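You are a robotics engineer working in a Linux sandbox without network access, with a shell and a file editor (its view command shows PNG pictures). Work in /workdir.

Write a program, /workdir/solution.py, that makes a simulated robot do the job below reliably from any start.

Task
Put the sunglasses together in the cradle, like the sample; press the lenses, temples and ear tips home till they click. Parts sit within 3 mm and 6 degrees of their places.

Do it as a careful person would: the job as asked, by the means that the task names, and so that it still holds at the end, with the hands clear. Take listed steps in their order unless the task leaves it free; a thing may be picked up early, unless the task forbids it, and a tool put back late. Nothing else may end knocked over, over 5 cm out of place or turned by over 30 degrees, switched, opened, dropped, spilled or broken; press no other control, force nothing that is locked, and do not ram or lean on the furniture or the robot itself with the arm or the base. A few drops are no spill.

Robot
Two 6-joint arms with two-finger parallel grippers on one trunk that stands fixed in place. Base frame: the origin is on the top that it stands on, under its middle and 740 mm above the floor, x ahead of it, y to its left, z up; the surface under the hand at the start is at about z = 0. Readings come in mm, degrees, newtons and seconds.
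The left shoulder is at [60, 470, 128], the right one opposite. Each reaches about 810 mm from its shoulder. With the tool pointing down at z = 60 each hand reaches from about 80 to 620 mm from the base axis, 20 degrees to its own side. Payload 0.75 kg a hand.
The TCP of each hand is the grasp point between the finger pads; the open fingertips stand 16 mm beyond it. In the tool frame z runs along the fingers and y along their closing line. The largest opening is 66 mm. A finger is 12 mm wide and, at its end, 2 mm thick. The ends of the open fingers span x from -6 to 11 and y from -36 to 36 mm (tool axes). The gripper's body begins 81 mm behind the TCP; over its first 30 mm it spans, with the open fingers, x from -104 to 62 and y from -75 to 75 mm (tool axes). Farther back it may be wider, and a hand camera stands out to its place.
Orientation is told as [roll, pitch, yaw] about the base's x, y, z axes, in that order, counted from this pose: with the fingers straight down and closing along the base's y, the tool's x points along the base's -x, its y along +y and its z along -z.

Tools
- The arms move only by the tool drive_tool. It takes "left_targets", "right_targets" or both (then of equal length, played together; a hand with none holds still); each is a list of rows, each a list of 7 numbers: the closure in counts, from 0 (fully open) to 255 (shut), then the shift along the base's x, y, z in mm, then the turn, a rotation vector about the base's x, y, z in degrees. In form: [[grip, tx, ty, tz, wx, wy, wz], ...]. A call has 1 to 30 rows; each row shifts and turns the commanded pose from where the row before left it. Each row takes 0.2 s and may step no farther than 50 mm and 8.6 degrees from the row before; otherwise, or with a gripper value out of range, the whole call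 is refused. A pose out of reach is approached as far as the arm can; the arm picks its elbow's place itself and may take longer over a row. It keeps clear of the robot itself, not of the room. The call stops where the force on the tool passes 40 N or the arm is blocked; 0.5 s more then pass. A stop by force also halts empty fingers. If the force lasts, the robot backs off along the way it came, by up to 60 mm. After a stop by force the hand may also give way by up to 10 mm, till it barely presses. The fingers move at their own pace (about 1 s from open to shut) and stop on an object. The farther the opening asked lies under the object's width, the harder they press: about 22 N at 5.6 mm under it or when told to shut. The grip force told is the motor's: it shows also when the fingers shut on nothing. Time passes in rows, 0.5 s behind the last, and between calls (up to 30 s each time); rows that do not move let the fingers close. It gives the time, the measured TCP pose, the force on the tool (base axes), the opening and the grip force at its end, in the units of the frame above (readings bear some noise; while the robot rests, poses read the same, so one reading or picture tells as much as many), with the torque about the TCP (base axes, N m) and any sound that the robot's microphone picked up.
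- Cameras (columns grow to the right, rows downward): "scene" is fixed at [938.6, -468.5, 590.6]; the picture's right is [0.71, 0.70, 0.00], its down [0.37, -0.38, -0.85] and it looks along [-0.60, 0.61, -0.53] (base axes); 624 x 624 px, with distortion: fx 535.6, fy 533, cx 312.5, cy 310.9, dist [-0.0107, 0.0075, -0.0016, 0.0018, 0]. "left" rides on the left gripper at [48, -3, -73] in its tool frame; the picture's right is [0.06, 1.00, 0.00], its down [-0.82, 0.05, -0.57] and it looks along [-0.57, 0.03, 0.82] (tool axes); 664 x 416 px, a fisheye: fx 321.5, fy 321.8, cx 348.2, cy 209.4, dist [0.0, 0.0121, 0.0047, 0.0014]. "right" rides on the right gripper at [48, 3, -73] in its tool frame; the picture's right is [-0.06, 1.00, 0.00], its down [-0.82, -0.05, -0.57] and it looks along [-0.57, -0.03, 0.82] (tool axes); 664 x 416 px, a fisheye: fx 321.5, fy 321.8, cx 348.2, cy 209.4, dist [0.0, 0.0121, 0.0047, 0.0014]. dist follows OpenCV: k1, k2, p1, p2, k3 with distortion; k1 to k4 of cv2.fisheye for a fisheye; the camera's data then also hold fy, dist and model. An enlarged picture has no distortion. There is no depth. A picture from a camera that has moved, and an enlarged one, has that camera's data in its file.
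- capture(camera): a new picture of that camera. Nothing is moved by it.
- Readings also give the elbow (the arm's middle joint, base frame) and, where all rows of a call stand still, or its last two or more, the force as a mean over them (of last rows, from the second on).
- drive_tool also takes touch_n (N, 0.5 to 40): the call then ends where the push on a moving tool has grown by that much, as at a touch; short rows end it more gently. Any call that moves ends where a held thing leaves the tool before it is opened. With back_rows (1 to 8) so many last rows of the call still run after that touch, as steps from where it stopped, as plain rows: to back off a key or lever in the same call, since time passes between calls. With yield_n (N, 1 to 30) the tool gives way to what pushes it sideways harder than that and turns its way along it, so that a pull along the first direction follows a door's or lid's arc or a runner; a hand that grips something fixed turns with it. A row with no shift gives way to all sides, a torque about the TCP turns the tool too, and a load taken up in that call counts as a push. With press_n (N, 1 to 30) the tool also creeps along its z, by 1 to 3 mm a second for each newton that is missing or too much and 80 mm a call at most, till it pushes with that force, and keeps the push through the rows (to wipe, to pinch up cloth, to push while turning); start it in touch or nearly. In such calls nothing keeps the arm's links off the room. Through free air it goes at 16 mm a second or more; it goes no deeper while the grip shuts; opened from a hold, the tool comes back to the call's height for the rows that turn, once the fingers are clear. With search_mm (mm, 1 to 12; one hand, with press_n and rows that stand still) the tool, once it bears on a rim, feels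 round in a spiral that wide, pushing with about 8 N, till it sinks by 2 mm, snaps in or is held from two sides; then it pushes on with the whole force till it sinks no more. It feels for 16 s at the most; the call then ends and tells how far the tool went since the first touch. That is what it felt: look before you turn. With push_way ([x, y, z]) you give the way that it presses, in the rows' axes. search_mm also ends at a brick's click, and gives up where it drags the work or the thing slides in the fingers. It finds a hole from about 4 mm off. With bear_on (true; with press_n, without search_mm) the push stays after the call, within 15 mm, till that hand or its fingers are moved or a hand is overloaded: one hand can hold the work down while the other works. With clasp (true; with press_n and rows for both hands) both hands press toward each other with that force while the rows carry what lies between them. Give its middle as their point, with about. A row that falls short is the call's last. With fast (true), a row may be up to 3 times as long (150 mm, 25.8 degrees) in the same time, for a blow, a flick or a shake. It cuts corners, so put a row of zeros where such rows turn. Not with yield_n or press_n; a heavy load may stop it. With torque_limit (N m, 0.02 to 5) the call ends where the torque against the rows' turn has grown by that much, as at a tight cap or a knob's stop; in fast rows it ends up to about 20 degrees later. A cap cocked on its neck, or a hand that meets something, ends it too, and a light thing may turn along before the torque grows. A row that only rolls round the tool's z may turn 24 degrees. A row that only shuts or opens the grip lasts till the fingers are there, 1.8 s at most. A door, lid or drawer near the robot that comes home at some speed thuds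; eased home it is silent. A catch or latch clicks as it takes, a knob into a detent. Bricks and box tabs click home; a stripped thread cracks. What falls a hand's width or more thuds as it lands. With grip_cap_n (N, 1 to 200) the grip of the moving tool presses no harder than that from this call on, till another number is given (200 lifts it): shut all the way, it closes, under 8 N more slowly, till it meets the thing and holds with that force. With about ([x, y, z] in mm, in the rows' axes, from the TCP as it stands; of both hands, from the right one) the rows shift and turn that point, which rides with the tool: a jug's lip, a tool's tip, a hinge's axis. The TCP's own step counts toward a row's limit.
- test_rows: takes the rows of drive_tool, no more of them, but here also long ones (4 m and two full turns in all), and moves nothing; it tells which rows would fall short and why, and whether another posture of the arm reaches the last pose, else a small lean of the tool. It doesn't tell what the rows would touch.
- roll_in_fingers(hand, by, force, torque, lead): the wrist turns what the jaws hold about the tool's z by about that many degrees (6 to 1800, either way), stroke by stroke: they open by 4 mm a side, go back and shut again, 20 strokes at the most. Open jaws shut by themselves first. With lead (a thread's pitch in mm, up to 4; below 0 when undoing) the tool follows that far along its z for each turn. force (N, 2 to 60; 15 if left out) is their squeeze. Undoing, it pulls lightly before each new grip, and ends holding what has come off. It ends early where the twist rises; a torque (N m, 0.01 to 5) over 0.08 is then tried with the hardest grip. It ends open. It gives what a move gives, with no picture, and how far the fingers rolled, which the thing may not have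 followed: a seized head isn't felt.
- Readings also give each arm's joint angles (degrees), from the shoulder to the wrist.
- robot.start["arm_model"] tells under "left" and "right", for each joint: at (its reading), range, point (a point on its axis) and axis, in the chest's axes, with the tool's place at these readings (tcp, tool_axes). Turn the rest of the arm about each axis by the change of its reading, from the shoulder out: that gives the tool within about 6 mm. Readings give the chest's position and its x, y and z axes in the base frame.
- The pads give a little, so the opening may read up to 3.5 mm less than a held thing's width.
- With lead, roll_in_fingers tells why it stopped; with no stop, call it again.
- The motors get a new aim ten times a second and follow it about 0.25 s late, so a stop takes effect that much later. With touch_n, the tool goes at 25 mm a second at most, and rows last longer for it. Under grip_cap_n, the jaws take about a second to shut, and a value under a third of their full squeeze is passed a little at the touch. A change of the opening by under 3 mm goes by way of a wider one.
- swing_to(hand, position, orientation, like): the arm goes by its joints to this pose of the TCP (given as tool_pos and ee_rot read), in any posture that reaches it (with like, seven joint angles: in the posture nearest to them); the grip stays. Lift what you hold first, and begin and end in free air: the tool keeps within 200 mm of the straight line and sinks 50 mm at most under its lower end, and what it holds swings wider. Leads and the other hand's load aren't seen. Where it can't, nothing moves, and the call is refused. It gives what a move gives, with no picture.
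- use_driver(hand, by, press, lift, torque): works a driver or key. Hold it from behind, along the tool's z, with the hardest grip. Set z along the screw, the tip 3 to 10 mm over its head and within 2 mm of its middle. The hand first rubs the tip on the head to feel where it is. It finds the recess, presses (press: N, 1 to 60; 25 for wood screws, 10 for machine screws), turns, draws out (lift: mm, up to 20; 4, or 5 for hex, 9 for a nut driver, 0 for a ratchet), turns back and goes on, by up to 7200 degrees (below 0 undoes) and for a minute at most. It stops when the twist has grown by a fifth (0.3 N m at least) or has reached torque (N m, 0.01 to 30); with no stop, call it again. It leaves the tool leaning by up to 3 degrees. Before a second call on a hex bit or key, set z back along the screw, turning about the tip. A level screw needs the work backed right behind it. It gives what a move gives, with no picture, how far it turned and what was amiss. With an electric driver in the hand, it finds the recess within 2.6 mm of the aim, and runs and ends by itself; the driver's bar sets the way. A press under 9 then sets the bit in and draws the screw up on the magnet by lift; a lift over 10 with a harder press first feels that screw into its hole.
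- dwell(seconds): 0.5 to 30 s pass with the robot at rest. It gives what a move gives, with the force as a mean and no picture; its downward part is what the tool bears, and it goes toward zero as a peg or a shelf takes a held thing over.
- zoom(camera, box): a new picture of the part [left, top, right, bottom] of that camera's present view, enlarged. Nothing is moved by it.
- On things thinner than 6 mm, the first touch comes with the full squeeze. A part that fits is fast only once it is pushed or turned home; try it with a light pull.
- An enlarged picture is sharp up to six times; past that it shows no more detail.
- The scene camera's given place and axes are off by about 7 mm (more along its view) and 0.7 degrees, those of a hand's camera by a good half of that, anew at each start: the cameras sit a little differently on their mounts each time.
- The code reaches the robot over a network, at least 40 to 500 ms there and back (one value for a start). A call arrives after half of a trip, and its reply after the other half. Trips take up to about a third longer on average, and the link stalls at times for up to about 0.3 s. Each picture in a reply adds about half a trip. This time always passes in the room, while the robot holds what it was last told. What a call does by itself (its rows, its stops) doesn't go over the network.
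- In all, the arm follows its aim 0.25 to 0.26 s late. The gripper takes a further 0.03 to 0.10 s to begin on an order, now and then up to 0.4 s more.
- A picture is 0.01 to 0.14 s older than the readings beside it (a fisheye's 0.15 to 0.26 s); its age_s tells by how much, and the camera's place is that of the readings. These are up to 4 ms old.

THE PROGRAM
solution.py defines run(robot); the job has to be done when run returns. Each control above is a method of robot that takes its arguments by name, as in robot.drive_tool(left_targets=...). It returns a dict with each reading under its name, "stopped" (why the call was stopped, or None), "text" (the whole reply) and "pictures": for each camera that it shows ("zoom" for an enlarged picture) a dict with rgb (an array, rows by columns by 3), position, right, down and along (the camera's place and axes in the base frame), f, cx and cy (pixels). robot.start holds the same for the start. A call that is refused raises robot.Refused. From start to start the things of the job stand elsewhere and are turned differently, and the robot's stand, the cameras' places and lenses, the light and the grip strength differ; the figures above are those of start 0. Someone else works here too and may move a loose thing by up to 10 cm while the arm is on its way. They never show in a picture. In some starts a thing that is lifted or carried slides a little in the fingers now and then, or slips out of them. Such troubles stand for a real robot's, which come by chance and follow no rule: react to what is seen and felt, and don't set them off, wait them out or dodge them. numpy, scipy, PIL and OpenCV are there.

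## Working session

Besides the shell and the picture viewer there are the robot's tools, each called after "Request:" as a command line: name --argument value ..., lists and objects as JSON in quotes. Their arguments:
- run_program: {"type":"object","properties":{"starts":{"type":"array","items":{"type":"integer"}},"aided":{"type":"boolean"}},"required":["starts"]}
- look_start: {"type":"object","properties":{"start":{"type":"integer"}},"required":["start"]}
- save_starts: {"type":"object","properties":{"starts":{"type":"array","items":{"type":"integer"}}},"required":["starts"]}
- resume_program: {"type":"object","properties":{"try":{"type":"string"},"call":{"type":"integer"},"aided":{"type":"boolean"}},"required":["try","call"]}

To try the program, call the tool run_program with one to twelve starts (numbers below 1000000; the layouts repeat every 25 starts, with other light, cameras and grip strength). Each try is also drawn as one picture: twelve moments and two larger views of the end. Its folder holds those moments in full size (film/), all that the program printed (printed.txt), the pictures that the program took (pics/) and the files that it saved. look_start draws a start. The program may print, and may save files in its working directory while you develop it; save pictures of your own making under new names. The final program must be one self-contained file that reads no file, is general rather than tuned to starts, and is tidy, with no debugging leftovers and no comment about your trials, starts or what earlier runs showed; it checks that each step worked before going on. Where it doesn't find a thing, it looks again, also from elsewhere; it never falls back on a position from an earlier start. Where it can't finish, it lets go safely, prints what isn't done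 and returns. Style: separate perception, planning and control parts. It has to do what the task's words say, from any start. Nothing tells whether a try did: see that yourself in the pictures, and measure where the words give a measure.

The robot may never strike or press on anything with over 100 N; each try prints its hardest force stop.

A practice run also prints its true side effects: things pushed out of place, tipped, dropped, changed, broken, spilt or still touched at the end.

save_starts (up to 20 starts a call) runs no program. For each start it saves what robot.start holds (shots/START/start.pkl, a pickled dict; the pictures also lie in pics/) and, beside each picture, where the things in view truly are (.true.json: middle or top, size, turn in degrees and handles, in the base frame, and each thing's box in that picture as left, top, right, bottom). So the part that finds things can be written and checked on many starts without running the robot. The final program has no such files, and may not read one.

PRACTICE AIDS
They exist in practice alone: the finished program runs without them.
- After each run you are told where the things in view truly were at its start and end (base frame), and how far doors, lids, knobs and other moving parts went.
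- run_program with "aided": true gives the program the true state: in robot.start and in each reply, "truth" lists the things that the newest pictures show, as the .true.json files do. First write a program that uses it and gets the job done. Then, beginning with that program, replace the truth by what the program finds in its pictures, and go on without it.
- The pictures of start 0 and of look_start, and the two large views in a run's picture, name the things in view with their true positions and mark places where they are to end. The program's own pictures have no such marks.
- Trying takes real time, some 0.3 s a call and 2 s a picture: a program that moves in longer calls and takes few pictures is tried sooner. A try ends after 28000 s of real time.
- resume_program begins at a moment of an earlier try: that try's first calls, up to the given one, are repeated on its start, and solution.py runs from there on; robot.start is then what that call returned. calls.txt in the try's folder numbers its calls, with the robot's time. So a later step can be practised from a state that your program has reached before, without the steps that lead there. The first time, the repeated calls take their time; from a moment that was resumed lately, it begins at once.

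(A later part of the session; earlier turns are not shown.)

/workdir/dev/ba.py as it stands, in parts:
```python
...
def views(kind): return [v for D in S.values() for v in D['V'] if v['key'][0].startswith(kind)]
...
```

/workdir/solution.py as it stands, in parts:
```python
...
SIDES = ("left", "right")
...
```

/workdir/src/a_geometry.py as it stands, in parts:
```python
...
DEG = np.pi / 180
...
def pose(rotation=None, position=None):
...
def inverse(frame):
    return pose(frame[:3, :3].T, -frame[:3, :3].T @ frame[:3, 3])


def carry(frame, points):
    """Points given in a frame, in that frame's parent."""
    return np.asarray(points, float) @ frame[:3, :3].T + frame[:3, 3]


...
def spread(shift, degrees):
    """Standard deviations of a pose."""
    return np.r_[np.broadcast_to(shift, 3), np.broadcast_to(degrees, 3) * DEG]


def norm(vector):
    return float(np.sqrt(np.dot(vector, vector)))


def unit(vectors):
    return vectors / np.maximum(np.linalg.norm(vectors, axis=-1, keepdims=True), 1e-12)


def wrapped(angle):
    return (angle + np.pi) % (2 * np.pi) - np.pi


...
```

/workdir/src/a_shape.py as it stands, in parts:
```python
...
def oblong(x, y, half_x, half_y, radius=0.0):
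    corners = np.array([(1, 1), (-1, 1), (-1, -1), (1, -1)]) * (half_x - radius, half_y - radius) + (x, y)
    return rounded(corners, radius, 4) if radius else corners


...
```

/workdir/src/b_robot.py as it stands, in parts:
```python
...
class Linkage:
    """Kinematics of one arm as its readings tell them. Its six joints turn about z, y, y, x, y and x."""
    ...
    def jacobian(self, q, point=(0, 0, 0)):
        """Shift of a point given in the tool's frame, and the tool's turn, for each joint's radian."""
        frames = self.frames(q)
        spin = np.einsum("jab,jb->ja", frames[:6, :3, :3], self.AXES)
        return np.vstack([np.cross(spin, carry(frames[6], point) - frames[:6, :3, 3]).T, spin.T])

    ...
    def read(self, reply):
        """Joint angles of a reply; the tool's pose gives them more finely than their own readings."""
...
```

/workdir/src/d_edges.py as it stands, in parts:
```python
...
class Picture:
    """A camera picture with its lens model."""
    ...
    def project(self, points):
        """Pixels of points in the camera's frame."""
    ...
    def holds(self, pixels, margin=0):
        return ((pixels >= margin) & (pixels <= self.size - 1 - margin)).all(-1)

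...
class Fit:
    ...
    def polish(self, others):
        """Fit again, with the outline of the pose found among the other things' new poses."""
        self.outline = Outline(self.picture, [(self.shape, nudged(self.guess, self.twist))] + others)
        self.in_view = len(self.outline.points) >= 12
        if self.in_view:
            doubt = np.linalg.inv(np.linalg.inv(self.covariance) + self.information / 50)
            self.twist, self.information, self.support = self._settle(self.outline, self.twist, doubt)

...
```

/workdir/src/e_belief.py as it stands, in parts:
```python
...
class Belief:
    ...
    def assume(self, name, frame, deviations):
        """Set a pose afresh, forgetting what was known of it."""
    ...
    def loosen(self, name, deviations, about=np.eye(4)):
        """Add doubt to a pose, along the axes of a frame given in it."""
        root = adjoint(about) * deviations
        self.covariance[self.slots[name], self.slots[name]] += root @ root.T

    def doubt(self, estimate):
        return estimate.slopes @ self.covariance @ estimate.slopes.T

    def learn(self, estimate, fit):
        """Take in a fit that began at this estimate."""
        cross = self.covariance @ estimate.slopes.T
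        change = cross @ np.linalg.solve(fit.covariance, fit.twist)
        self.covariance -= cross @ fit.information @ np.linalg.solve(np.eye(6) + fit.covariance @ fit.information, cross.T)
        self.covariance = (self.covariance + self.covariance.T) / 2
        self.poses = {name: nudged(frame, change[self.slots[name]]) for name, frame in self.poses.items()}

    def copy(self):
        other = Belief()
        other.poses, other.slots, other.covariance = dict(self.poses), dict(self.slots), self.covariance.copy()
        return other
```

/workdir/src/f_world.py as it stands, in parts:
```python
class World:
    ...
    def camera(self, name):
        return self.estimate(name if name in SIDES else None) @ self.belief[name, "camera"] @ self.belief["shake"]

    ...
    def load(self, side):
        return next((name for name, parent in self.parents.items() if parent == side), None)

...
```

```bash
cd /workdir; cat dev/lib2.py dev/aid.py dev/ctl0.py dev/e3.py; cat dev/mont.py dev/plot.py
```

```text
import sys,pickle,json,glob,time,os
for f in sorted(glob.glob('/workdir/src/*.py')): exec(compile(open(f).read(),f,'exec'))
exec(open('/workdir/dev/aid.py').read())
np.set_printoptions(suppress=True,precision=2,linewidth=200)
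def sheet(ims,cols,sz,f='/tmp/m.jpg'):
    ims=[cv2.resize(i,(sz,int(sz*ims[0].shape[0]/ims[0].shape[1])),interpolation=cv2.INTER_AREA) for i in ims]
    while len(ims)%cols: ims.append(ims[0]*0)
    cv2.imwrite(f,np.vstack([np.hstack(ims[i:i+cols]) for i in range(0,len(ims),cols)]))
def truth_poses(truth):
    out={}; T={t['name']:t for t in truth if 'size' in t}
    F=lambda t,z:flat_pose(*t['centre'][:2],z,t['yaw']*DEG)
    if 'frame cradle' in T: out['cradle']=F(T['frame cradle'],14)
    if 'mounted sample' in T: out['sample']=F(T['mounted sample'],30)
    if 'sunglasses frame' in T: t=T['sunglasses frame']; out['frame']=F(t,t['centre'][2]-6.5)@pose(None,[0,-1.2,0])
    if 'left tinted lens' in T: out['lens tray']=F(T['left tinted lens'],0)@pose(None,[-44,44.3,0])
    if 'left temple' in T: out['temple tray']=F(T['left temple'],0)@pose(None,[39.3,-44.6,0])
    return out
def put_truth(world,truth):
    for n,F in truth_poses(truth).items():
        if n in world.parents: continue
        world.put(n,None,F,spread(2,(8,8,2)) if n=='frame' else spread((2,2,.1),(.05,.05,1)))
        for k,p in TRAY_PLACES.get(n,{}).items(): world.put(k,n,pose(None,p),spread((.4,.4,.1),(.2,.2,.5)))
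def draw(im,pic,o,M,reach=4,mag=3):
    if len(o.points)==0: return im
    U,n,_=o.seen(pic,M); d,ok=find_edges(pic,U,n,o.colours,np.full(len(U),float(reach)))
    for u,t,k in zip(U.clip(-1e4,1e4),(U+n*d[:,None]*mag).clip(-1e4,1e4),ok):
        if k: cv2.line(im,tuple((u*8).astype(int)),tuple((t*8).astype(int)),(0,255,255),1,cv2.LINE_AA,3)
        cv2.circle(im,tuple((u*8).astype(int)),8,(255,255,0) if k else (255,0,255),-1,cv2.LINE_AA,3)
    return im
def bgr(pic): return np.ascontiguousarray(pic.rgb[:,:,::-1].astype(np.uint8))
import pickle
from scipy.spatial import ConvexHull
def finger_solid(opening,g):
    return np.vstack([box((-3,8),(opening/2*g,(opening/2+2)*g),(16,)),box((-30,35),((opening/2+3)*g,(opening/2+31)*g),(-46,-81))])
_hs={}
def hand_planes(opening):
    k=round(opening)
    if k not in _hs:
        S=HAND_BODY+[finger_solid(k,g) for g in(1,-1)]
        E=[np.unique(ConvexHull(s).equations.round(6),axis=0) for s in S]
        _hs[k]=(np.vstack(S),np.vstack(E),np.cumsum([0]+[len(e) for e in E[:-1]]))
    return _hs[k]
def seg_dist(P,a,b):
    t=np.clip((P-a)@(b-a)/((b-a)@(b-a)),0,1); return np.linalg.norm(P-a-t[:,None]*(b-a),axis=1)
def clearance(L,q,opening,sph):
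    T=L.tool(q); pts=L.links(q)[1]; V,E,idx=hand_planes(opening)
    own=np.c_[np.linspace(L.shoulder-Z*90,L.shoulder,3),[70,62,55]]; own=np.vstack([own,np.c_[np.linspace(pts[1],pts[2],7)[1:5],[45,30,30,30]]])
    s=np.vstack([sph,own]); P=carry(inverse(T),s[:,:3])
    d=(np.maximum.reduceat(P@E[:,:3].T+E[:,3],idx,axis=1).min(1)-s[:,3]).min()
    return min(d,carry(T,V)[:,2].min()-25,(seg_dist(sph[:,:3],pts[2],pts[3])-sph[:,3]).min()-45)
def in_range(L,q):
    return q is not None and (q>L.limits[:,0]+6*DEG).all() and (q<L.limits[:,1]-6*DEG).all() and q[4]>15*DEG and q[2]>33*DEG and abs(q[3])<120*DEG
MAST=np.array([(-max(z-70,0)*.3,0,z,50 if z<60 else 36 if z<110 else 24) for z in range(15,620,25)],float)
def zoom_box(pic,n,half):
    K=np.array([[pic.focal[0],0,pic.centre[0]],[0,pic.focal[1],pic.centre[1]],[0,0,1]]);D=pic.dist
    want=np.array([n[0]-half,n[1]-half,n[0]+half,n[1]+half])
    b=cv2.fisheye.distortPoints(want.reshape(1,2,2),K,D).ravel()
    for i in range(30):
        c=cv2.fisheye.undistortPoints(np.array([[b[[0,1]],b[[2,1]],b[[0,3]],b[[2,3]]]]),K,D)[0]
        got=np.r_[c.min(0),c.max(0)]
        b+=0.6*(want-got)*pic.focal[0]/(1+n[0]**2+n[1]**2+2*half**2)
    return [float(np.clip(b[0],0,640)),float(np.clip(b[1],0,390)),float(np.clip(b[2],24,664)),float(np.clip(b[3],24,416))]
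class Arm:
    def __init__(s,robot,h):
        s.r=robot;s.h=h;s.L=Linkage(robot.start,h);s.last=robot.start;s.q=s.L.read(robot.start);s.g=0;s.pic=Picture(robot.start['pictures'][h])
        s.cam=inverse(s.L.tool(s.q))@s.pic.told_pose; s.log=[]
        T=pose(TOOL_DOWN,(s.L.tool(s.q)[:3,3]+Z*25).round()); s.aim=s.L.solve(T)
        s.got(robot.swing_to(hand=h,position=T[:3,3].tolist(),orientation=[0,0,0]),[s.aim])
    def got(s,r,Q):
        s.last=r; s.q=s.L.read(r); s.log.append((np.array(Q),s.q,{k:v for k,v in r.items() if k not in('truth','pictures','text')}))
        ex=[l for l in r['text'].split('\n') if not l.startswith(('t:','left_','right_','chest','left joints','right joints'))]
        if ex: print('  EXTRA',ex)
    def send(s,Q,**k):
        for i in range(0,len(Q),30):
            rows=[]
            for q in Q[i:i+30]:
                d=difference(s.L.tool(q),s.L.tool(s.aim)); s.aim=q.copy(); rows.append([int(s.g)]+np.r_[d[:3],d[3:]/DEG].round(5).tolist())
            s.got(s.r.drive_tool(**{s.h+'_targets':rows},**k),Q[i:i+30])
    def dense(s,W):
        Q=[]
        for a,b in zip(W,W[1:]):
            n=1
            while True:
                T=[s.L.tool(q) for q in np.linspace(a,b,n+1)]; D=np.array([difference(y,x) for x,y in zip(T,T[1:])])
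                m=max(np.linalg.norm(D[:,:3],axis=1).max()/45,np.linalg.norm(D[:,3:],axis=1).max()/(8.3*DEG))
                if m<=1: break
                n=int(np.ceil(n*m))
            Q+=list(np.linspace(a,b,n+1)[1:])
        return Q
    def plan(s,q,sph,margin=20):
        for up in (0,10,20,30,45):
            u=np.array([0,-up*DEG*.6,-up*DEG*.4,0,0,0]); Q=s.dense([s.aim,s.aim+u,q+u,q] if up else [s.aim,q])
            if all(clearance(s.L,x,66,sph)>margin and x[2]>20*DEG for x in Q): return Q
    def zoom_at(s,P,rad):
        c=carry(inverse(s.L.tool(s.q)@s.cam),P); return s.zoom_n(c[:2]/c[2],rad/c[2])
    def zoom_n(s,n,half): return s.r.zoom(camera=s.h,box=zoom_box(s.pic,n,half))['pictures']['zoom']
def truth_spheres(truth):
    S=[MAST]
    for t in truth:
        if 'size' not in t: continue
        F=flat_pose(*t['centre'][:2],0,t['yaw']*DEG)
        if t['name']=='mounted sample': S.append(np.c_[carry(F,[(x,5,z) for x in(-66,66) for z in range(20,171,15)]),np.full(22,20)])
        if 'temple' in t['name'] or 'tip' in t['name']: S.append(np.array([(*t['centre'][:2],z,13) for z in np.arange(t['foot_top_z'][1]-8,10,-15)]).reshape(-1,4))
    return np.vstack(S)
def polar_pose(L,heading,r,z,pitch):
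    h=heading*DEG*(1 if L.side=='right' else -1)
    return pose(turn(Z*h)@turn(Y*pitch*DEG)@TOOL_DOWN,[L.shoulder[0]+r*np.cos(h),L.shoulder[1]+r*np.sin(h),z])
def run(robot):
    A={h:Arm(robot,h) for h in SIDES}; log=[]; truth={}; rng=np.random.default_rng(1)
    def upd(r):
        for t in r['truth']:
            if 'size' in t: truth[(t['name'],)+tuple(t['centre'])]=t
    upd(robot.start)
    def keep(p,a,name,t=None): p.update(h=a.h,q=a.q,name=name,truth=t,w=a.last[a.h+'_gripper_width'],call=len(a.log)); log.append(p)
    try:
        for a in A.values():
            for hd in (50,85,115,15):
                q=a.L.solve(polar_pose(a.L,hd,270,290,10)); a.send(a.dense([a.aim,q])+[q])
                r=robot.capture(camera=a.h); upd(r); keep(r['pictures'][a.h],a,'survey')
            for g in (0,100,200):
                a.g=g; a.send([a.aim]*2); keep(a.zoom_n([0,0],.5 if g==0 else .36),a,'finger')
            a.g=0; a.park=a.aim
        r=robot.capture(camera='scene'); keep(r['pictures']['scene'],a,'scene'); upd(r)
        sph=truth_spheres(truth.values())
        for a in A.values():
            o=A['left' if a.h=='right' else 'right']; T=o.L.tool(o.q)
            sp=np.vstack([sph,[(*carry(T,[0,0,z]),r) for z,r in((-20,70),(-100,115),(-200,60))]])
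            for t in truth.values():
                n={'frame cradle':20,'sunglasses frame':6,'left tinted lens':2,'right tinted lens':2,'left temple':4,'right temple':4,'ear tip':4,'mounted sample':5}.get(t['name'],0)
                c=np.array(t['centre']); rad=max(t['size'])*.55+12
                if t['name']!='frame cradle' and c[1]*a.L.shoulder[1]<0: continue
                for i in range(1500):
                    if n==0: break
                    tilt=rng.uniform(0,65)*DEG; d=rng.uniform(-np.pi,np.pi); R=turn(tilt*np.array([np.cos(d),np.sin(d),0]))@turn(Z*rng.uniform(-np.pi,np.pi))@TOOL_DOWN
                    dist=rng.uniform(.9,1.35)*max(150,rad*1.9); T=pose(R,c-R@carry(a.cam,unit(np.array([0,rng.uniform(-.25,-.1),1]))*dist))
                    q=a.L.solve(T)
                    if not in_range(a.L,q) or clearance(a.L,q,66,sp)<35 or a.L.links(q)[1][:,0].min()<-100 or T[0,3]<-60 or abs(q[5]-a.aim[5])>2.0+i/300: continue
                    if t['size'][2]>50 and (T@a.cam)[2,3]-c[2]>.75*dist: continue
                    Q=a.plan(q,sp,28)
                    if Q is None: continue
                    a.send(Q+[q]*2); keep(a.zoom_at(c,rad),a,t['name'],t); n-=1
            a.send(a.plan(a.park,sp,20))
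    finally:
        pickle.dump(dict(pics=log,moves={h:a.log for h,a in A.items()},truth=list(truth.values()),start={k:v for k,v in robot.start.items() if k!='pictures'}),open('log.pkl','wb'))
#!/usr/bin/env python3
import sys,cv2,numpy as np
# mont.py out cols size files...
out=sys.argv[1]; cols=int(sys.argv[2]); sz=int(sys.argv[3]); ims=[]
for f in sys.argv[4:]:
    i=cv2.imread(f)
    if i is None: continue
    s=sz/i.shape[1]; i=cv2.resize(i,None,fx=s,fy=s,interpolation=cv2.INTER_AREA if s<1 else cv2.INTER_CUBIC)
    cv2.putText(i,f.split('/')[-1][:-4],(3,14),0,0.5,(0,255,255),1)
    ims.append(i)
rows=[]
for r in range(0,len(ims),cols):
    sub=ims[r:r+cols]; h=max(i.shape[0] for i in sub)
    row=np.zeros((h,sz*cols,3),np.uint8)
    for k,i in enumerate(sub): row[:i.shape[0],k*sz:k*sz+min(sz,i.shape[1])]=i[:,:sz]
    rows.append(row)
cv2.imwrite(out,np.vstack(rows))
import numpy as np,cv2
COL=[(200,60,0),(0,0,220),(0,150,0),(0,140,220),(160,0,160),(90,90,90)]
def panel(series,w=700,h=180,title='',line=True):
    im=np.full((h,w,3),255,np.uint8)
    S=[(np.arange(len(s)),np.asarray(s)) if not isinstance(s,tuple) else (np.asarray(s[0]),np.asarray(s[1])) for s in series]
    X=np.concatenate([s[0] for s in S]);Y=np.concatenate([s[1] for s in S])
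    x0,x1,y0,y1=np.nanmin(X),np.nanmax(X)+1e-9,np.nanmin(Y),np.nanmax(Y)+1e-9
    fx=lambda x:(50+(x-x0)/(x1-x0)*(w-60)); fy=lambda y:(h-18-(y-y0)/(y1-y0)*(h-30))
    def ticks(a,b):
        s=10**np.floor(np.log10((b-a)/2.5)); s*= 5 if (b-a)/s>15 else 2 if (b-a)/s>7 else 1
        return np.arange(np.ceil(a/s),np.floor(b/s)+1)*s
    for t in ticks(y0,y1): cv2.line(im,(50,int(fy(t))),(w,int(fy(t))),(220,)*3); cv2.putText(im,f'{t:.4g}',(2,int(fy(t))+4),0,.35,(0,0,0))
    for t in ticks(x0,x1): cv2.line(im,(int(fx(t)),0),(int(fx(t)),h-14),(220,)*3); cv2.putText(im,f'{t:.4g}',(int(fx(t))-8,h-3),0,.35,(0,0,0))
    for k,(x,y) in enumerate(S):
        ok=np.isfinite(y); P=np.c_[fx(x[ok]),fy(y[ok])].round().astype(np.int32)
        if line: cv2.polylines(im,[P],False,COL[k%6],1,cv2.LINE_AA)
        for p in P: cv2.circle(im,tuple(map(int,p)),2 if len(P)<400 else 0,COL[k%6],-1)
    cv2.putText(im,title,(55,11),0,.4,(0,0,0))
    return im
def save(rows,f='/tmp/p.png'): cv2.imwrite(f,np.vstack([np.hstack(r) for r in rows]))
```

View /workdir/start0/pics/000_scene.png

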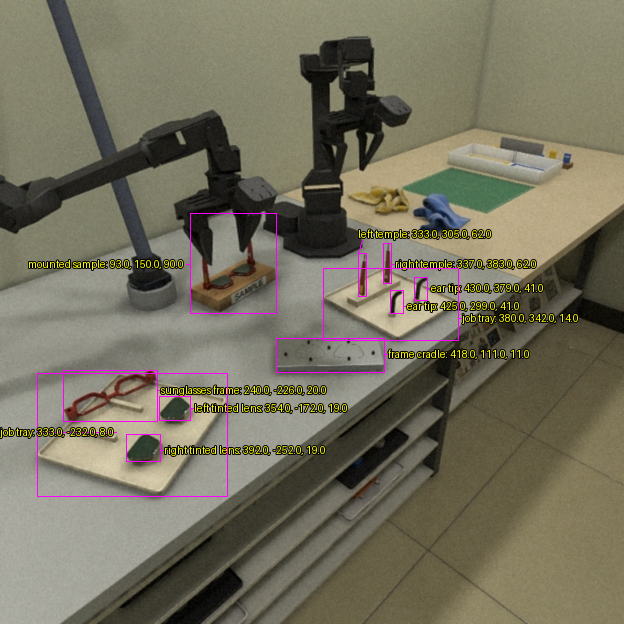

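```bash
cd /workdir; cat /tmp/p1.py /tmp/p2.py; ls shots/0 shots/0/pics; cat runs/008_start19/printed.txt | head -30; head -20 runs/008_start19/calls.txt
```

```text
exec(open('/workdir/dev/lib2.py').read())
for s in range(25):
    st=pickle.load(open(f'/workdir/shots/{s}/start.pkl','rb')); w=World(st); put_truth(w,pickle.load(open(f'/workdir/shots/{s}/truth.pkl','rb'))); t0=time.time()
    c=w.pose('cradle') if 'cradle' in w.parents else None
    if c is None: print(s,'no cradle'); continue
    print(f'{s:2d} {c[0,3]:4.0f} {c[1,3]:4.0f} {yaw_of(c)/DEG:4.0f}','S' if 'sample' in w.parents else '-',end=' |')
    for n,p in PARTS.items():
        if n not in w.parents: print('   missing    ',end='|')
        else:
            o=next(plan_transfers(w,n,w.seat(n)),None)
            if o is None: print('   ------     ',end='|')
            else: print(f' {o.side[0]} w{o.grip.width:2.0f} {np.arcsin(-o.grip.tool[2,0])/DEG:3.0f} {o.cost:3.1f}',end='|')
        w.put(n,p.base,p.seat,spread(1,1))
    print(f'{time.time()-t0:.1f}')
exec(open('/workdir/dev/lib2.py').read())
for s in range(25):
    st=pickle.load(open(f'/workdir/shots/{s}/start.pkl','rb')); w=World(st); put_truth(w,pickle.load(open(f'/workdir/shots/{s}/truth.pkl','rb')))
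    for n,p in PARTS.items():
        if next(plan_transfers(w,n,w.seat(n)),None) is None:
            print(s,n,'pick',w.pose(n)[:2,3].round(),'seat',w.seat(n)[:2,3].round(),[ [round(norm((F[:3,3]-w.linkages[h].shoulder)[:2])) for F in(w.pose(n),w.seat(n))] for h in SIDES])
            k=0
            for h in SIDES:
                R=Room(w,h,[n],False)
                for g in sorted(p.grips,key=lambda g:g.cost):
                    Q=[w.solve(h,F@g.tool) for F in(w.pose(n),w.seat(n))]
                    if any(q is None for q in Q) or 'lens' in n or k>3: continue
                    k+=1
                    print('     ',h,g.width,round(np.arcsin(-g.tool[2,0])/DEG),[(q/DEG).round().astype(int).tolist() for q in Q],[np.round(R.gaps(q,g.width+4)).tolist() for q in Q])
        w.put(n,p.base,p.seat,spread(1,1))
print(w.linkages['left'].limits/DEG)
shots/0:
pics
start.pkl
truth.pkl

shots/0/pics:
000_left.json
000_left.png
000_left.true.json
000_right.json
000_right.png
000_right.true.json
000_scene.json
000_scene.png
000_scene.true.json
1 0.9 s swing_to
2 1.7 s swing_to
3 3.9 s drive_tool
4 3.9 s capture
5 5.7 s drive_tool
6 5.7 s capture
7 7.3 s drive_tool
8 7.4 s capture
9 10.8 s drive_tool
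10 10.8 s capture
11 11.8 s drive_tool
12 11.8 s zoom
13 13.2 s drive_tool
14 13.3 s zoom
15 14.7 s drive_tool
16 14.7 s zoom
17 16.9 s drive_tool
18 16.9 s capture
19 18.7 s drive_tool
20 18.8 s capture
```

```bash
cd /workdir; python3 - <<'E'
import pickle,numpy as np
L=pickle.load(open('runs/008_start19/log.pkl','rb'))
for p in L['pics'][3:9]+L['pics'][14:17]:
    print({k:(v.shape if k=='rgb' else v) for k,v in p.items() if k not in('q','truth')})
print(L['moves']['left'][5][2])
print(L['start'].keys())
for t in L['truth']: print(t)
E
python3 /tmp/p1.py; cat runs/003_start19/pics/*zoom.json | head -40
```

```text
{'position': array([289.8, 404.1, 365.8]), 'right': array([0.2112, 0.9773, 0.0108]), 'down': array([ 0.8944, -0.1978,  0.4011]), 'along': array([ 0.3942, -0.0751, -0.916 ]), 'f': 321.5, 'cx': 348.2, 'cy': 209.4, 'fy': 321.8, 'dist': array([0.    , 0.0121, 0.0047, 0.0014]), 'model': 'fisheye', 'age_s': 0.206, 'rgb': (416, 664, 3), 'h': 'left', 'name': 'survey', 'w': 66.0, 'call': 5}
{'position': array([289.8, 404.1, 365.9]), 'right': array([0.2111, 0.9774, 0.0107]), 'down': array([ 0.8943, -0.1976,  0.4014]), 'along': array([ 0.3945, -0.0752, -0.9159]), 'f': 664.1, 'cx': 331.8, 'cy': 331.8, 'age_s': 0.206, 'rgb': (664, 664, 3), 'h': 'left', 'name': 'finger', 'w': 66.0, 'call': 6}
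{'position': array([289.8, 404.2, 365.9]), 'right': array([0.2107, 0.9775, 0.0091]), 'down': array([ 0.8938, -0.1964,  0.4033]), 'along': array([ 0.396, -0.077, -0.915]), 'f': 923.1, 'cx': 331.8, 'cy': 331.8, 'age_s': 0.217, 'rgb': (664, 664, 3), 'h': 'left', 'name': 'finger', 'w': 40.0, 'call': 7}
{'position': array([289.9, 404.4, 366.3]), 'right': array([0.2076, 0.9781, 0.0125]), 'down': array([ 0.8947, -0.195 ,  0.402 ]), 'along': array([ 0.3956, -0.0723, -0.9156]), 'f': 923.1, 'cx': 331.8, 'cy': 331.8, 'age_s': 0.194, 'rgb': (664, 664, 3), 'h': 'left', 'name': 'finger', 'w': 14.0, 'call': 8}
{'position': array([ 210.4, -283.3,  364.8]), 'right': array([-0.7248,  0.689 , -0.0114]), 'down': array([0.6245, 0.6638, 0.4117]), 'along': array([ 0.2912,  0.2913, -0.9112]), 'f': 321.5, 'cx': 348.2, 'cy': 209.4, 'fy': 321.8, 'dist': array([0.    , 0.0121, 0.0047, 0.0014]), 'model': 'fisheye', 'age_s': 0.192, 'rgb': (416, 664, 3), 'h': 'right', 'name': 'survey', 'w': 66.0, 'call': 2}
{'position': array([  79.9, -232.5,  364.9]), 'right': array([-0.9877,  0.1561, -0.0081]), 'down': array([0.1393, 0.9026, 0.4072]), 'along': array([ 0.0708,  0.4011, -0.9133]), 'f': 321.5, 'cx': 348.2, 'cy': 209.4, 'fy': 321.8, 'dist': array([0.    , 0.0121, 0.0047, 0.0014]), 'model': 'fisheye', 'age_s': 0.194, 'rgb': (416, 664, 3), 'h': 'right', 'name': 'survey', 'w': 66.0, 'call': 3}
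{'position': array([714.8, 993.8, 821.1]), 'right': array([-0.9293,  0.3694,  0.    ]), 'down': array([ 0.2096,  0.5273, -0.8234]), 'along': array([-0.3042, -0.7652, -0.5674]), 'f': 826.2, 'cx': 312.5, 'cy': 310.9, 'fy': 822.1, 'dist': array([-0.0107,  0.0075, -0.0016,  0.0018,  0.    ]), 'model': 'radial', 'age_s': 0.076, 'rgb': (624, 624, 3), 'h': 'right', 'name': 'scene', 'w': 14.0, 'call': 8}
{'position': array([384.3, 176.9, 169.4]), 'right': array([ 0.8405, -0.5206,  0.1501]), 'down': array([-0.326 , -0.2648,  0.9075]), 'along': array([-0.4327, -0.8117, -0.3923]), 'f': 823.4, 'cx': 329.1, 'cy': 474.1, 'age_s': 0.216, 'rgb': (664, 664, 3), 'h': 'left', 'name': 'frame cradle', 'w': 66.0, 'call': 9}
{'position': array([334.4,  45. , 211.1]), 'right': array([ 0.8836, -0.4639, -0.0653]), 'down': array([-0.3319, -0.7183,  0.6114]), 'along': array([-0.3305, -0.5184, -0.7886]), 'f': 637.6, 'cx': 320.0, 'cy': 440.8, 'age_s': 0.219, 'rgb': (664, 664, 3), 'h': 'left', 'name': 'frame cradle', 'w': 66.0, 'call': 10}
{'stopped': None, 't': 11.8, 'left_tool_pos': [321.3, 398.5, 285.5], 'left_ee_rot': [-0.1, 11.4, -15.6], 'left_ft_force': [0.3, 0.4, -1.5], 'left_mean force': [-0.16, -0.28, -1.7], 'left_ft_torque': [0.03, -0.1, -0.04], 'left_gripper_width': 66.0, 'left_finger_force': 0.1, 'left_joint angles': [15.3, -8.5, 0.0, 89.3, 0.1, 110.6, -0.3], 'left_elbow': [74.0, 465.7, 433.8], 'right_tool_pos': [336.6, -98.6, 227.5], 'right_ee_rot': [-1.1, 0.8, 0.0], 'right_ft_force': [-2.8, -5.0, -2.4], 'right_mean force': [-3.82, -5.54, -2.62], 'right_ft_torque': [0.05, -0.01, 0.07], 'right_gripper_width': 66.0, 'right_finger_force': 0.1, 'right_joint angles': [53.4, 22.8, 0.0, 58.3, 0.0, 100.2, 53.2], 'right_elbow': [162.0, -333.2, 381.1], "left joints allow a turn about the tool's z of":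 [170.0, -170.0], 'chest position': [0.1, 0.1, 128.0], 'chest axes': [[1.0, 0.0, 0.0], [0.0, 1.0, 0.0], [0.0, 0.0, 1.0]]}
dict_keys(['stopped', 'text', 't', 'left_tool_pos', 'left_ee_rot', 'left_ft_force', 'left_ft_torque', 'left_gripper_width', 'left_finger_force', 'left_joint angles', 'left_elbow', 'right_tool_pos', 'right_ee_rot', 'right_ft_force', 'right_ft_torque', 'right_gripper_width', 'right_finger_force', 'right_joint angles', 'right_elbow', 'chest position', 'chest axes', 'truth', 'arm_model'])
{'name': 'frame cradle', 'centre': [277.0, -45.0, 11.0], 'size': [190.0, 84.0, 21.0], 'yaw': -163.0, 'tilt': 0, 'foot_top_z': [0.0, 21.0]}
{'name': 'sunglasses frame', 'centre': [443.0, -30.0, 7.0], 'size': [150.0, 46.0, 13.0], 'yaw': 112.0, 'tilt': 0, 'foot_top_z': [0.0, 13.0]}
{'name': 'left tinted lens', 'centre': [305.0, -211.0, 19.0], 'size': [49.0, 38.0, 5.0], 'yaw': 96.0, 'tilt': 0, 'foot_top_z': [16.0, 21.0]}
{'name': 'right tinted lens', 'centre': [315.0, -299.0, 19.0], 'size': [49.0, 38.0, 5.0], 'yaw': 96.0, 'tilt': 0, 'foot_top_z': [16.0, 21.0]}
{'name': 'left temple', 'centre': [346.0, 231.0, 62.0], 'size': [9.0, 14.0, 102.0], 'yaw': 83.0, 'tilt': 0, 'foot_top_z': [11.0, 113.0]}
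{'name': 'right temple', 'centre': [355.0, 309.0, 62.0], 'size': [9.0, 14.0, 102.0], 'yaw': 83.0, 'tilt': 0, 'foot_top_z': [11.0, 113.0]}
{'name': 'ear tip', 'centre': [438.0, 220.0, 41.0], 'size': [10.0, 25.0, 58.0], 'yaw': 83.0, 'tilt': 0, 'foot_top_z': [12.0, 70.0]}
{'name': 'ear tip', 'centre': [447.0, 299.0, 41.0], 'size': [10.0, 25.0, 58.0], 'yaw': 83.0, 'tilt': 0, 'foot_top_z': [12.0, 70.0]}
{'name': 'job tray', 'centre': [395.0, 265.0, 14.0], 'size': [200.0, 210.0, 28.0], 'yaw': 83.0, 'tilt': 0, 'foot_top_z': [0.0, 28.0]}
{'name': 'job tray', 'centre': [266.0, -260.0, 8.0], 'size': [200.0, 210.0, 16.0], 'yaw': 96.0, 'tilt': 0, 'foot_top_z': [0.0, 16.0]}
{'name': 'mounted sample', 'centre': [117.0, 160.0, 90.0], 'size': [180.0, 90.0, 179.0], 'yaw': 116.0, 'tilt': 0, 'foot_top_z': [0.0, 179.0]}
 0  418  111 -135 S | r w17  15 0.6|   ------     | r w37  24 1.6| l w 6  -0 0.2| l w 6  -0 0.2| l w10  15 0.2| l w10  15 0.2|0.3
 1  177    9  -57 - | r w17  15 0.4| r w37  -0 0.2| r w37 -16 0.7| l w 6  -0 0.1|   ------     | l w10  -0 0.1| l w10  15 0.2|0.2
 2  188  -43   81 - | r w17  -0 0.1| r w37  -0 0.1| r w37  -0 0.1| l w 6  30 1.3| l w 6  -0 0.1| l w10  15 0.5| l w10  -0 0.1|0.2
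 3  212   35  -88 S | l w17  -0 0.3| r w37   8 0.4| r w37  -0 0.1| l w 6  -0 0.1| l w 6  -0 0.2| l w10  -0 0.1| l w10  15 0.2|0.2
 4  301   16   24 S | r w17  -0 0.2| r w37  -0 0.2| r w37   8 0.4| l w 6  -0 0.1| l w 6  -0 0.2| l w10  15 0.2| l w10  15 0.2|0.2
 5  427  -57 -170 S | r w17  -0 0.2| r w37  -8 0.5| r w37  -0 0.2|   ------     | l w 6 -30 0.7| l w10  45 1.1| l w10  30 0.5|0.1
 6  191   71   76 S | l w17  -0 0.1| l w37  -0 0.2| l w37 -24 1.5| r w 6  -0 0.1| r w13  30 1.6| r w10  -0 0.2| r w10  30 0.5|0.2
 7  436   48  -60 S | l w17  -0 0.3|   ------     |   ------     | l w 6  -0 0.2| l w13  30 1.7| l w10  -0 0.2| l w10  30 0.5|0.1
 8  466  -26  -73 S | r w17 -15 0.6| r w37 -24 1.9| r w37  -8 0.9| l w 6 -30 1.1|   ------     | l w10  30 0.5|   ------     |0.2
 9  238   32   97 S | l w17  -0 0.1| l w37  -0 0.2| l w37 -24 1.7| r w 6  -0 0.1| r w 6 -30 1.2| r w10  -0 0.1| r w10  30 0.4|0.2
10  377  142 -177 S |   ------     |   ------     |   ------     | l w 6  -0 0.2| l w 6  -0 0.1| l w10  15 0.2| l w10  -0 0.1|0.1
11  454  -22  146 S |   ------     |   ------     |   ------     |   ------     | l w 6  15 0.6| r w10  60 3.3| l w10  15 0.4|0.2
12  339    7 -168 S | r w17  -0 0.2| r w37  -8 0.5| r w37  -0 0.2| l w 6  15 0.3| l w 6  15 0.3| l w10  15 0.4| l w10  15 0.2|0.1
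13  438 -104   19 S | r w17 -15 0.3| r w37  -0 0.1| r w37   8 0.3| l w 6  30 0.8| l w 6  45 1.5| l w10  45 1.1| l w10  45 1.1|0.1
14  301  -90   29 S | r w17  -0 0.1| r w37  -0 0.1| r w37  -0 0.1| l w 6  15 0.5| l w 6  15 0.4| l w10  30 0.5| l w10  30 0.5|0.1
15  289  -26  -13 S | r w17  -0 0.2| r w37  -0 0.1| r w37  -0 0.2| l w 6  -0 0.1| l w 6  15 0.5| l w10  -0 0.2| l w10  15 0.4|0.1
16  424   19   -2 S | r w17 -15 0.6| r w37  -8 1.0| r w37 -24 2.1| l w 6  -0 0.2| l w 6  30 1.1| l w10  15 0.2| l w10  30 0.6|0.1
17  168  -24   77 S | l w17  -0 0.1| l w37  -0 0.3| l w37  -0 0.2| r w 6  -0 0.1|   ------     | r w10  -0 0.1| r w10 -15 0.3|0.2
18  175   41  -35 - | r w17  -0 0.2| r w37  -0 0.3| r w37  -0 0.2| l w 6  -0 0.2| l w 6  -0 0.1| l w10  -0 0.1| l w10  -0 0.2|0.2
19  277  -45 -163 S | r w17  -0 0.2| r w37  -0 0.2| r w37  -0 0.1| l w 6  15 0.3| l w 6  15 0.3| l w10  15 0.4| l w10  15 0.3|0.2
20  167  -23  146 - | r w17  -0 0.1| r w37  -0 0.1|   ------     | l w 6  15 0.4| l w 6  -0 0.2| l w10  15 0.3| l w10  -0 0.1|0.2
21  456  -56   17 S | r w17  -0 0.2| r w37  -0 0.3| r w37  16 0.9| l w 6  30 0.7| l w 6 -30 1.7| l w10  30 0.6| l w10  45 1.1|0.1
22  174  -44  154 - |   ------     | r w37  -0 0.1|   ------     | l w 6  15 0.5| l w 6  15 0.3| l w10  15 0.4| l w10  -0 0.2|0.2
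23  159  -26  -55 - | l w17  15 0.4| l w37  -8 0.2|   ------     | r w 6  -0 0.2|   ------     | r w10  -0 0.2| r w10 -15 0.2|0.2
24  162  -37  163 - | r w17  -0 0.2| r w37  -0 0.1|   ------     | l w 6  15 0.3|   ------     | l w10  15 0.3| l w10  -0 0.2|0.2
{"position": [714.8, 993.8, 821.1], "right": [-0.9293, 0.3694, 0.0], "down": [0.2096, 0.5273, -0.8234], "along": [-0.3042, -0.7652, -0.5674], "f": 3487.4, "cx": 257.1, "cy": 245.7, "age_s": 0.102}{"position": [714.8, 993.8, 821.1], "right": [-0.9293, 0.3694, 0.0], "down": [0.2096, 0.5273, -0.8234], "along": [-0.3042, -0.7652, -0.5674], "f": 4198.8, "cx": 711.5, "cy": 80.9, "age_s": 0.049}{"position": [714.8, 993.8, 821.1], "right": [-0.9293, 0.3694, 0.0], "down": [0.2096, 0.5273, -0.8234], "along": [-0.3042, -0.7652, -0.5674], "f": 2517.9, "cx": 251.6, "cy": -172.1, "age_s": 0.063}{"position": [714.8, 993.8, 821.1], "right": [-0.9293, 0.3694, 0.0], "down": [0.2096, 0.5273, -0.8234], "along": [-0.3042, -0.7652, -0.5674], "f": 3553.9, "cx": 419.7, "cy": 510.2, "age_s": 0.066}{"position": [714.8, 993.8, 821.1], "right": [-0.9293, 0.3694, 0.0], "down": [0.2096, 0.5273, -0.8234], "along": [-0.3042, -0.7652, -0.5674], "f": 3283.3, "cx": -343.6, "cy": 215.3, "age_s": 0.09}{"position": [266.5, 159.6, 326.0], "right": [-0.0531, 0.9984, 0.02], "down": [0.8262, 0.0327, 0.5624], "along": [0.5608, 0.0464, -0.8267], "f": 601.0, "cx": 327.1, "cy": 356.0, "age_s": 0.222}{"position": [266.5, 159.6, 326.1], "right": [-0.0531, 0.9984, 0.02], "down": [0.8262, 0.0327, 0.5624], "along": [0.5608, 0.0464, -0.8267], "f": 305.2, "cx": 328.1, "cy": 413.6, "age_s": 0.212}
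```

```bash
cd /workdir; cat > src/g_eyes.py <<'E'
class Eyes:
    """Takes enlarged pictures of things and corrects the world by them."""

    LEAST_SUPPORT = 0.5

    def __init__(self, robot, world):
        self.robot, self.world = robot, world
        self.views = {name: Picture(data) for name, data in robot.start["pictures"].items()}

    def enlarge(self, camera, points, margin):
        """A picture that reaches a margin beyond those points that are in view; None if none is."""
        view, local = self.views[camera], carry(inverse(self.world.camera(camera).pose), points)
        local = local[(local[:, 2] > 0.62 * np.linalg.norm(local, axis=1)) & view.holds(view.project(local))]
        if len(local) == 0:
            return None
        flat = local[:, :2] / local[:, 2:]
        middle = (flat.min(0) + flat.max(0)) / 2
        half = max(np.ptp(flat, axis=0).max() / 2 + margin / local[:, 2].mean(), view.size[0] / view.focal[0] / 12)
        corners = np.sort(view.project(np.c_[oblong(*middle, half, half), np.ones(4)]), axis=0)
        frame = corners[1:3].clip(0, view.size).ravel().tolist()
        return Picture(self.robot.zoom(camera=camera, box=frame)["pictures"]["zoom"])

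    def study(self, camera, picture, names):
        """Fit things to a picture. Tells for each whether it was found; None if it was hidden."""
        self.world.belief.assume("shake", pose(), spread(0.06, 0.05))
        return {name: self._fit(camera, picture, name) for name in names}

    def _placed(self, camera, name):
        eye, bodies = inverse(self.world.camera(camera).pose), self.world.bodies()
        return [(shape, eye @ frame) for shape, frame in [bodies.pop(name), *bodies.values()]]

    def _fit(self, camera, picture, name):
        world, placed = self.world, self._placed(camera, name)
        shape, where = placed[0]
        middle = shape.centres.mean(0)
        ray = middle - inverse(where)[:3, 3]
        world.belief.assume("misfit", pose(), spread(0, 0))
        world.belief.loosen("misfit", spread((0.05, 0.05, 0.003 * norm(ray)), (0.25, 0.25, 0.08)), pose(facing(ray), middle))
        estimate = world.camera(camera).inverse() @ world.estimate(name) @ world.belief["misfit"]
        fit = Fit(picture, placed, world.belief.doubt(estimate))
        if not fit.in_view:
            return None
        before = world.belief.copy()
        world.belief.learn(estimate, fit)
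        fit.polish(self._placed(camera, name)[1:])
        world.belief = before
        self.last_fit = fit  # DEV
        if fit.support < self.LEAST_SUPPORT:
            return False
        world.belief.learn(estimate, fit)
        return True

    def look(self, camera, names, points=None, margin=10.0):
        """Take a picture of things, or of some points on them, and study it."""
        if points is None:
            points = np.vstack([carry(self.world.pose(name), SHAPES[name].points) for name in names if name in SHAPES])
        picture = self.enlarge(camera, points, margin)
        return self.study(camera, picture, names) if picture else dict.fromkeys(names)


E
python3 - <<'E'
import re
s=open('/workdir/src/a_geometry.py').read()
s=s.replace('''def wrapped(angle):''','''def facing(direction):
    """Some axes whose z runs along a direction."""
    along = unit(direction)
    across = unit(np.cross(along, np.eye(3)[np.abs(along).argmin()]))
    return np.c_[across, np.cross(along, across), along]


def wrapped(angle):''')
open('/workdir/src/a_geometry.py','w').write(s)
E
python3 - <<'E'
import pickle,numpy as np
exec(open('/workdir/dev/lib2.py').read())
# relation between force readings and lag
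for s in (19,4,6):
  L=pickle.load(open(f'/workdir/runs/008_start{s}/log.pkl','rb'))
  for h in SIDES:
    K=Linkage(L['start'],h); T=[];G=[]
    for Q,q,r in L['moves'][h]:
        F=np.r_[np.array(r.get(h+'_mean force',r[h+'_ft_force']))/1000,r[h+'_ft_torque']]
        T.append(K.jacobian(q).T@F); G.append((Q[-1]-q)/DEG)
    T=np.array(T);G=np.array(G)
    print(s,h,len(T),'sd tau',T.std(0),'sd lag',G.std(0),'corr',np.array([np.corrcoef(T[:,j],G[:,j])[0,1] for j in range(6)]),'slope Nm/rad',np.array([np.polyfit(G[:,j],T[:,j],1)[0]/DEG for j in range(6)]))
E
```

```text
19 left 52 sd tau [0.52 0.74 1.7  0.22 1.35 0.07] sd lag [0.26 0.61 0.53 0.28 0.29 0.38] corr [-0.06 -0.29 -0.56  0.24  0.06 -0.73] slope Nm/rad [  -7.08  -19.94 -101.57   10.73   16.11   -8.19]
19 right 39 sd tau [0.4  0.63 2.22 0.17 1.61 0.09] sd lag [0.25 0.59 0.54 0.21 0.33 0.41] corr [-0.22  0.41 -0.75 -0.03  0.18 -0.8 ] slope Nm/rad [ -20.19   25.06 -175.74   -1.53   50.48   -9.93]
4 left 45 sd tau [0.46 0.69 2.04 0.16 1.38 0.08] sd lag [0.24 0.57 0.6  0.27 0.3  0.43] corr [ 0.02  0.09 -0.82  0.35  0.33 -0.81] slope Nm/rad [   2.04    6.05 -158.36   12.24   87.56   -8.73]
4 right 44 sd tau [0.46 0.58 1.95 0.19 1.4  0.09] sd lag [0.25 0.54 0.41 0.34 0.24 0.38] corr [-0.12 -0.04 -0.73  0.27 -0.15 -0.79] slope Nm/rad [ -12.91   -2.64 -195.63    8.57  -49.3   -10.22]
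6 left 39 sd tau [0.32 0.49 1.82 0.17 1.03 0.06] sd lag [0.31 0.5  0.55 0.3  0.31 0.43] corr [-0.28  0.23 -0.88  0.16  0.46 -0.42] slope Nm/rad [ -16.75   12.98 -168.13    5.39   89.71   -3.07]
6 right 50 sd tau [0.35 0.68 1.82 0.2  1.28 0.09] sd lag [0.39 0.63 0.54 0.27 0.31 0.45] corr [ 0.16 -0.15 -0.67  0.42 -0.05 -0.75] slope Nm/rad [   8.38   -9.48 -129.08   17.3   -11.89   -8.55]
```

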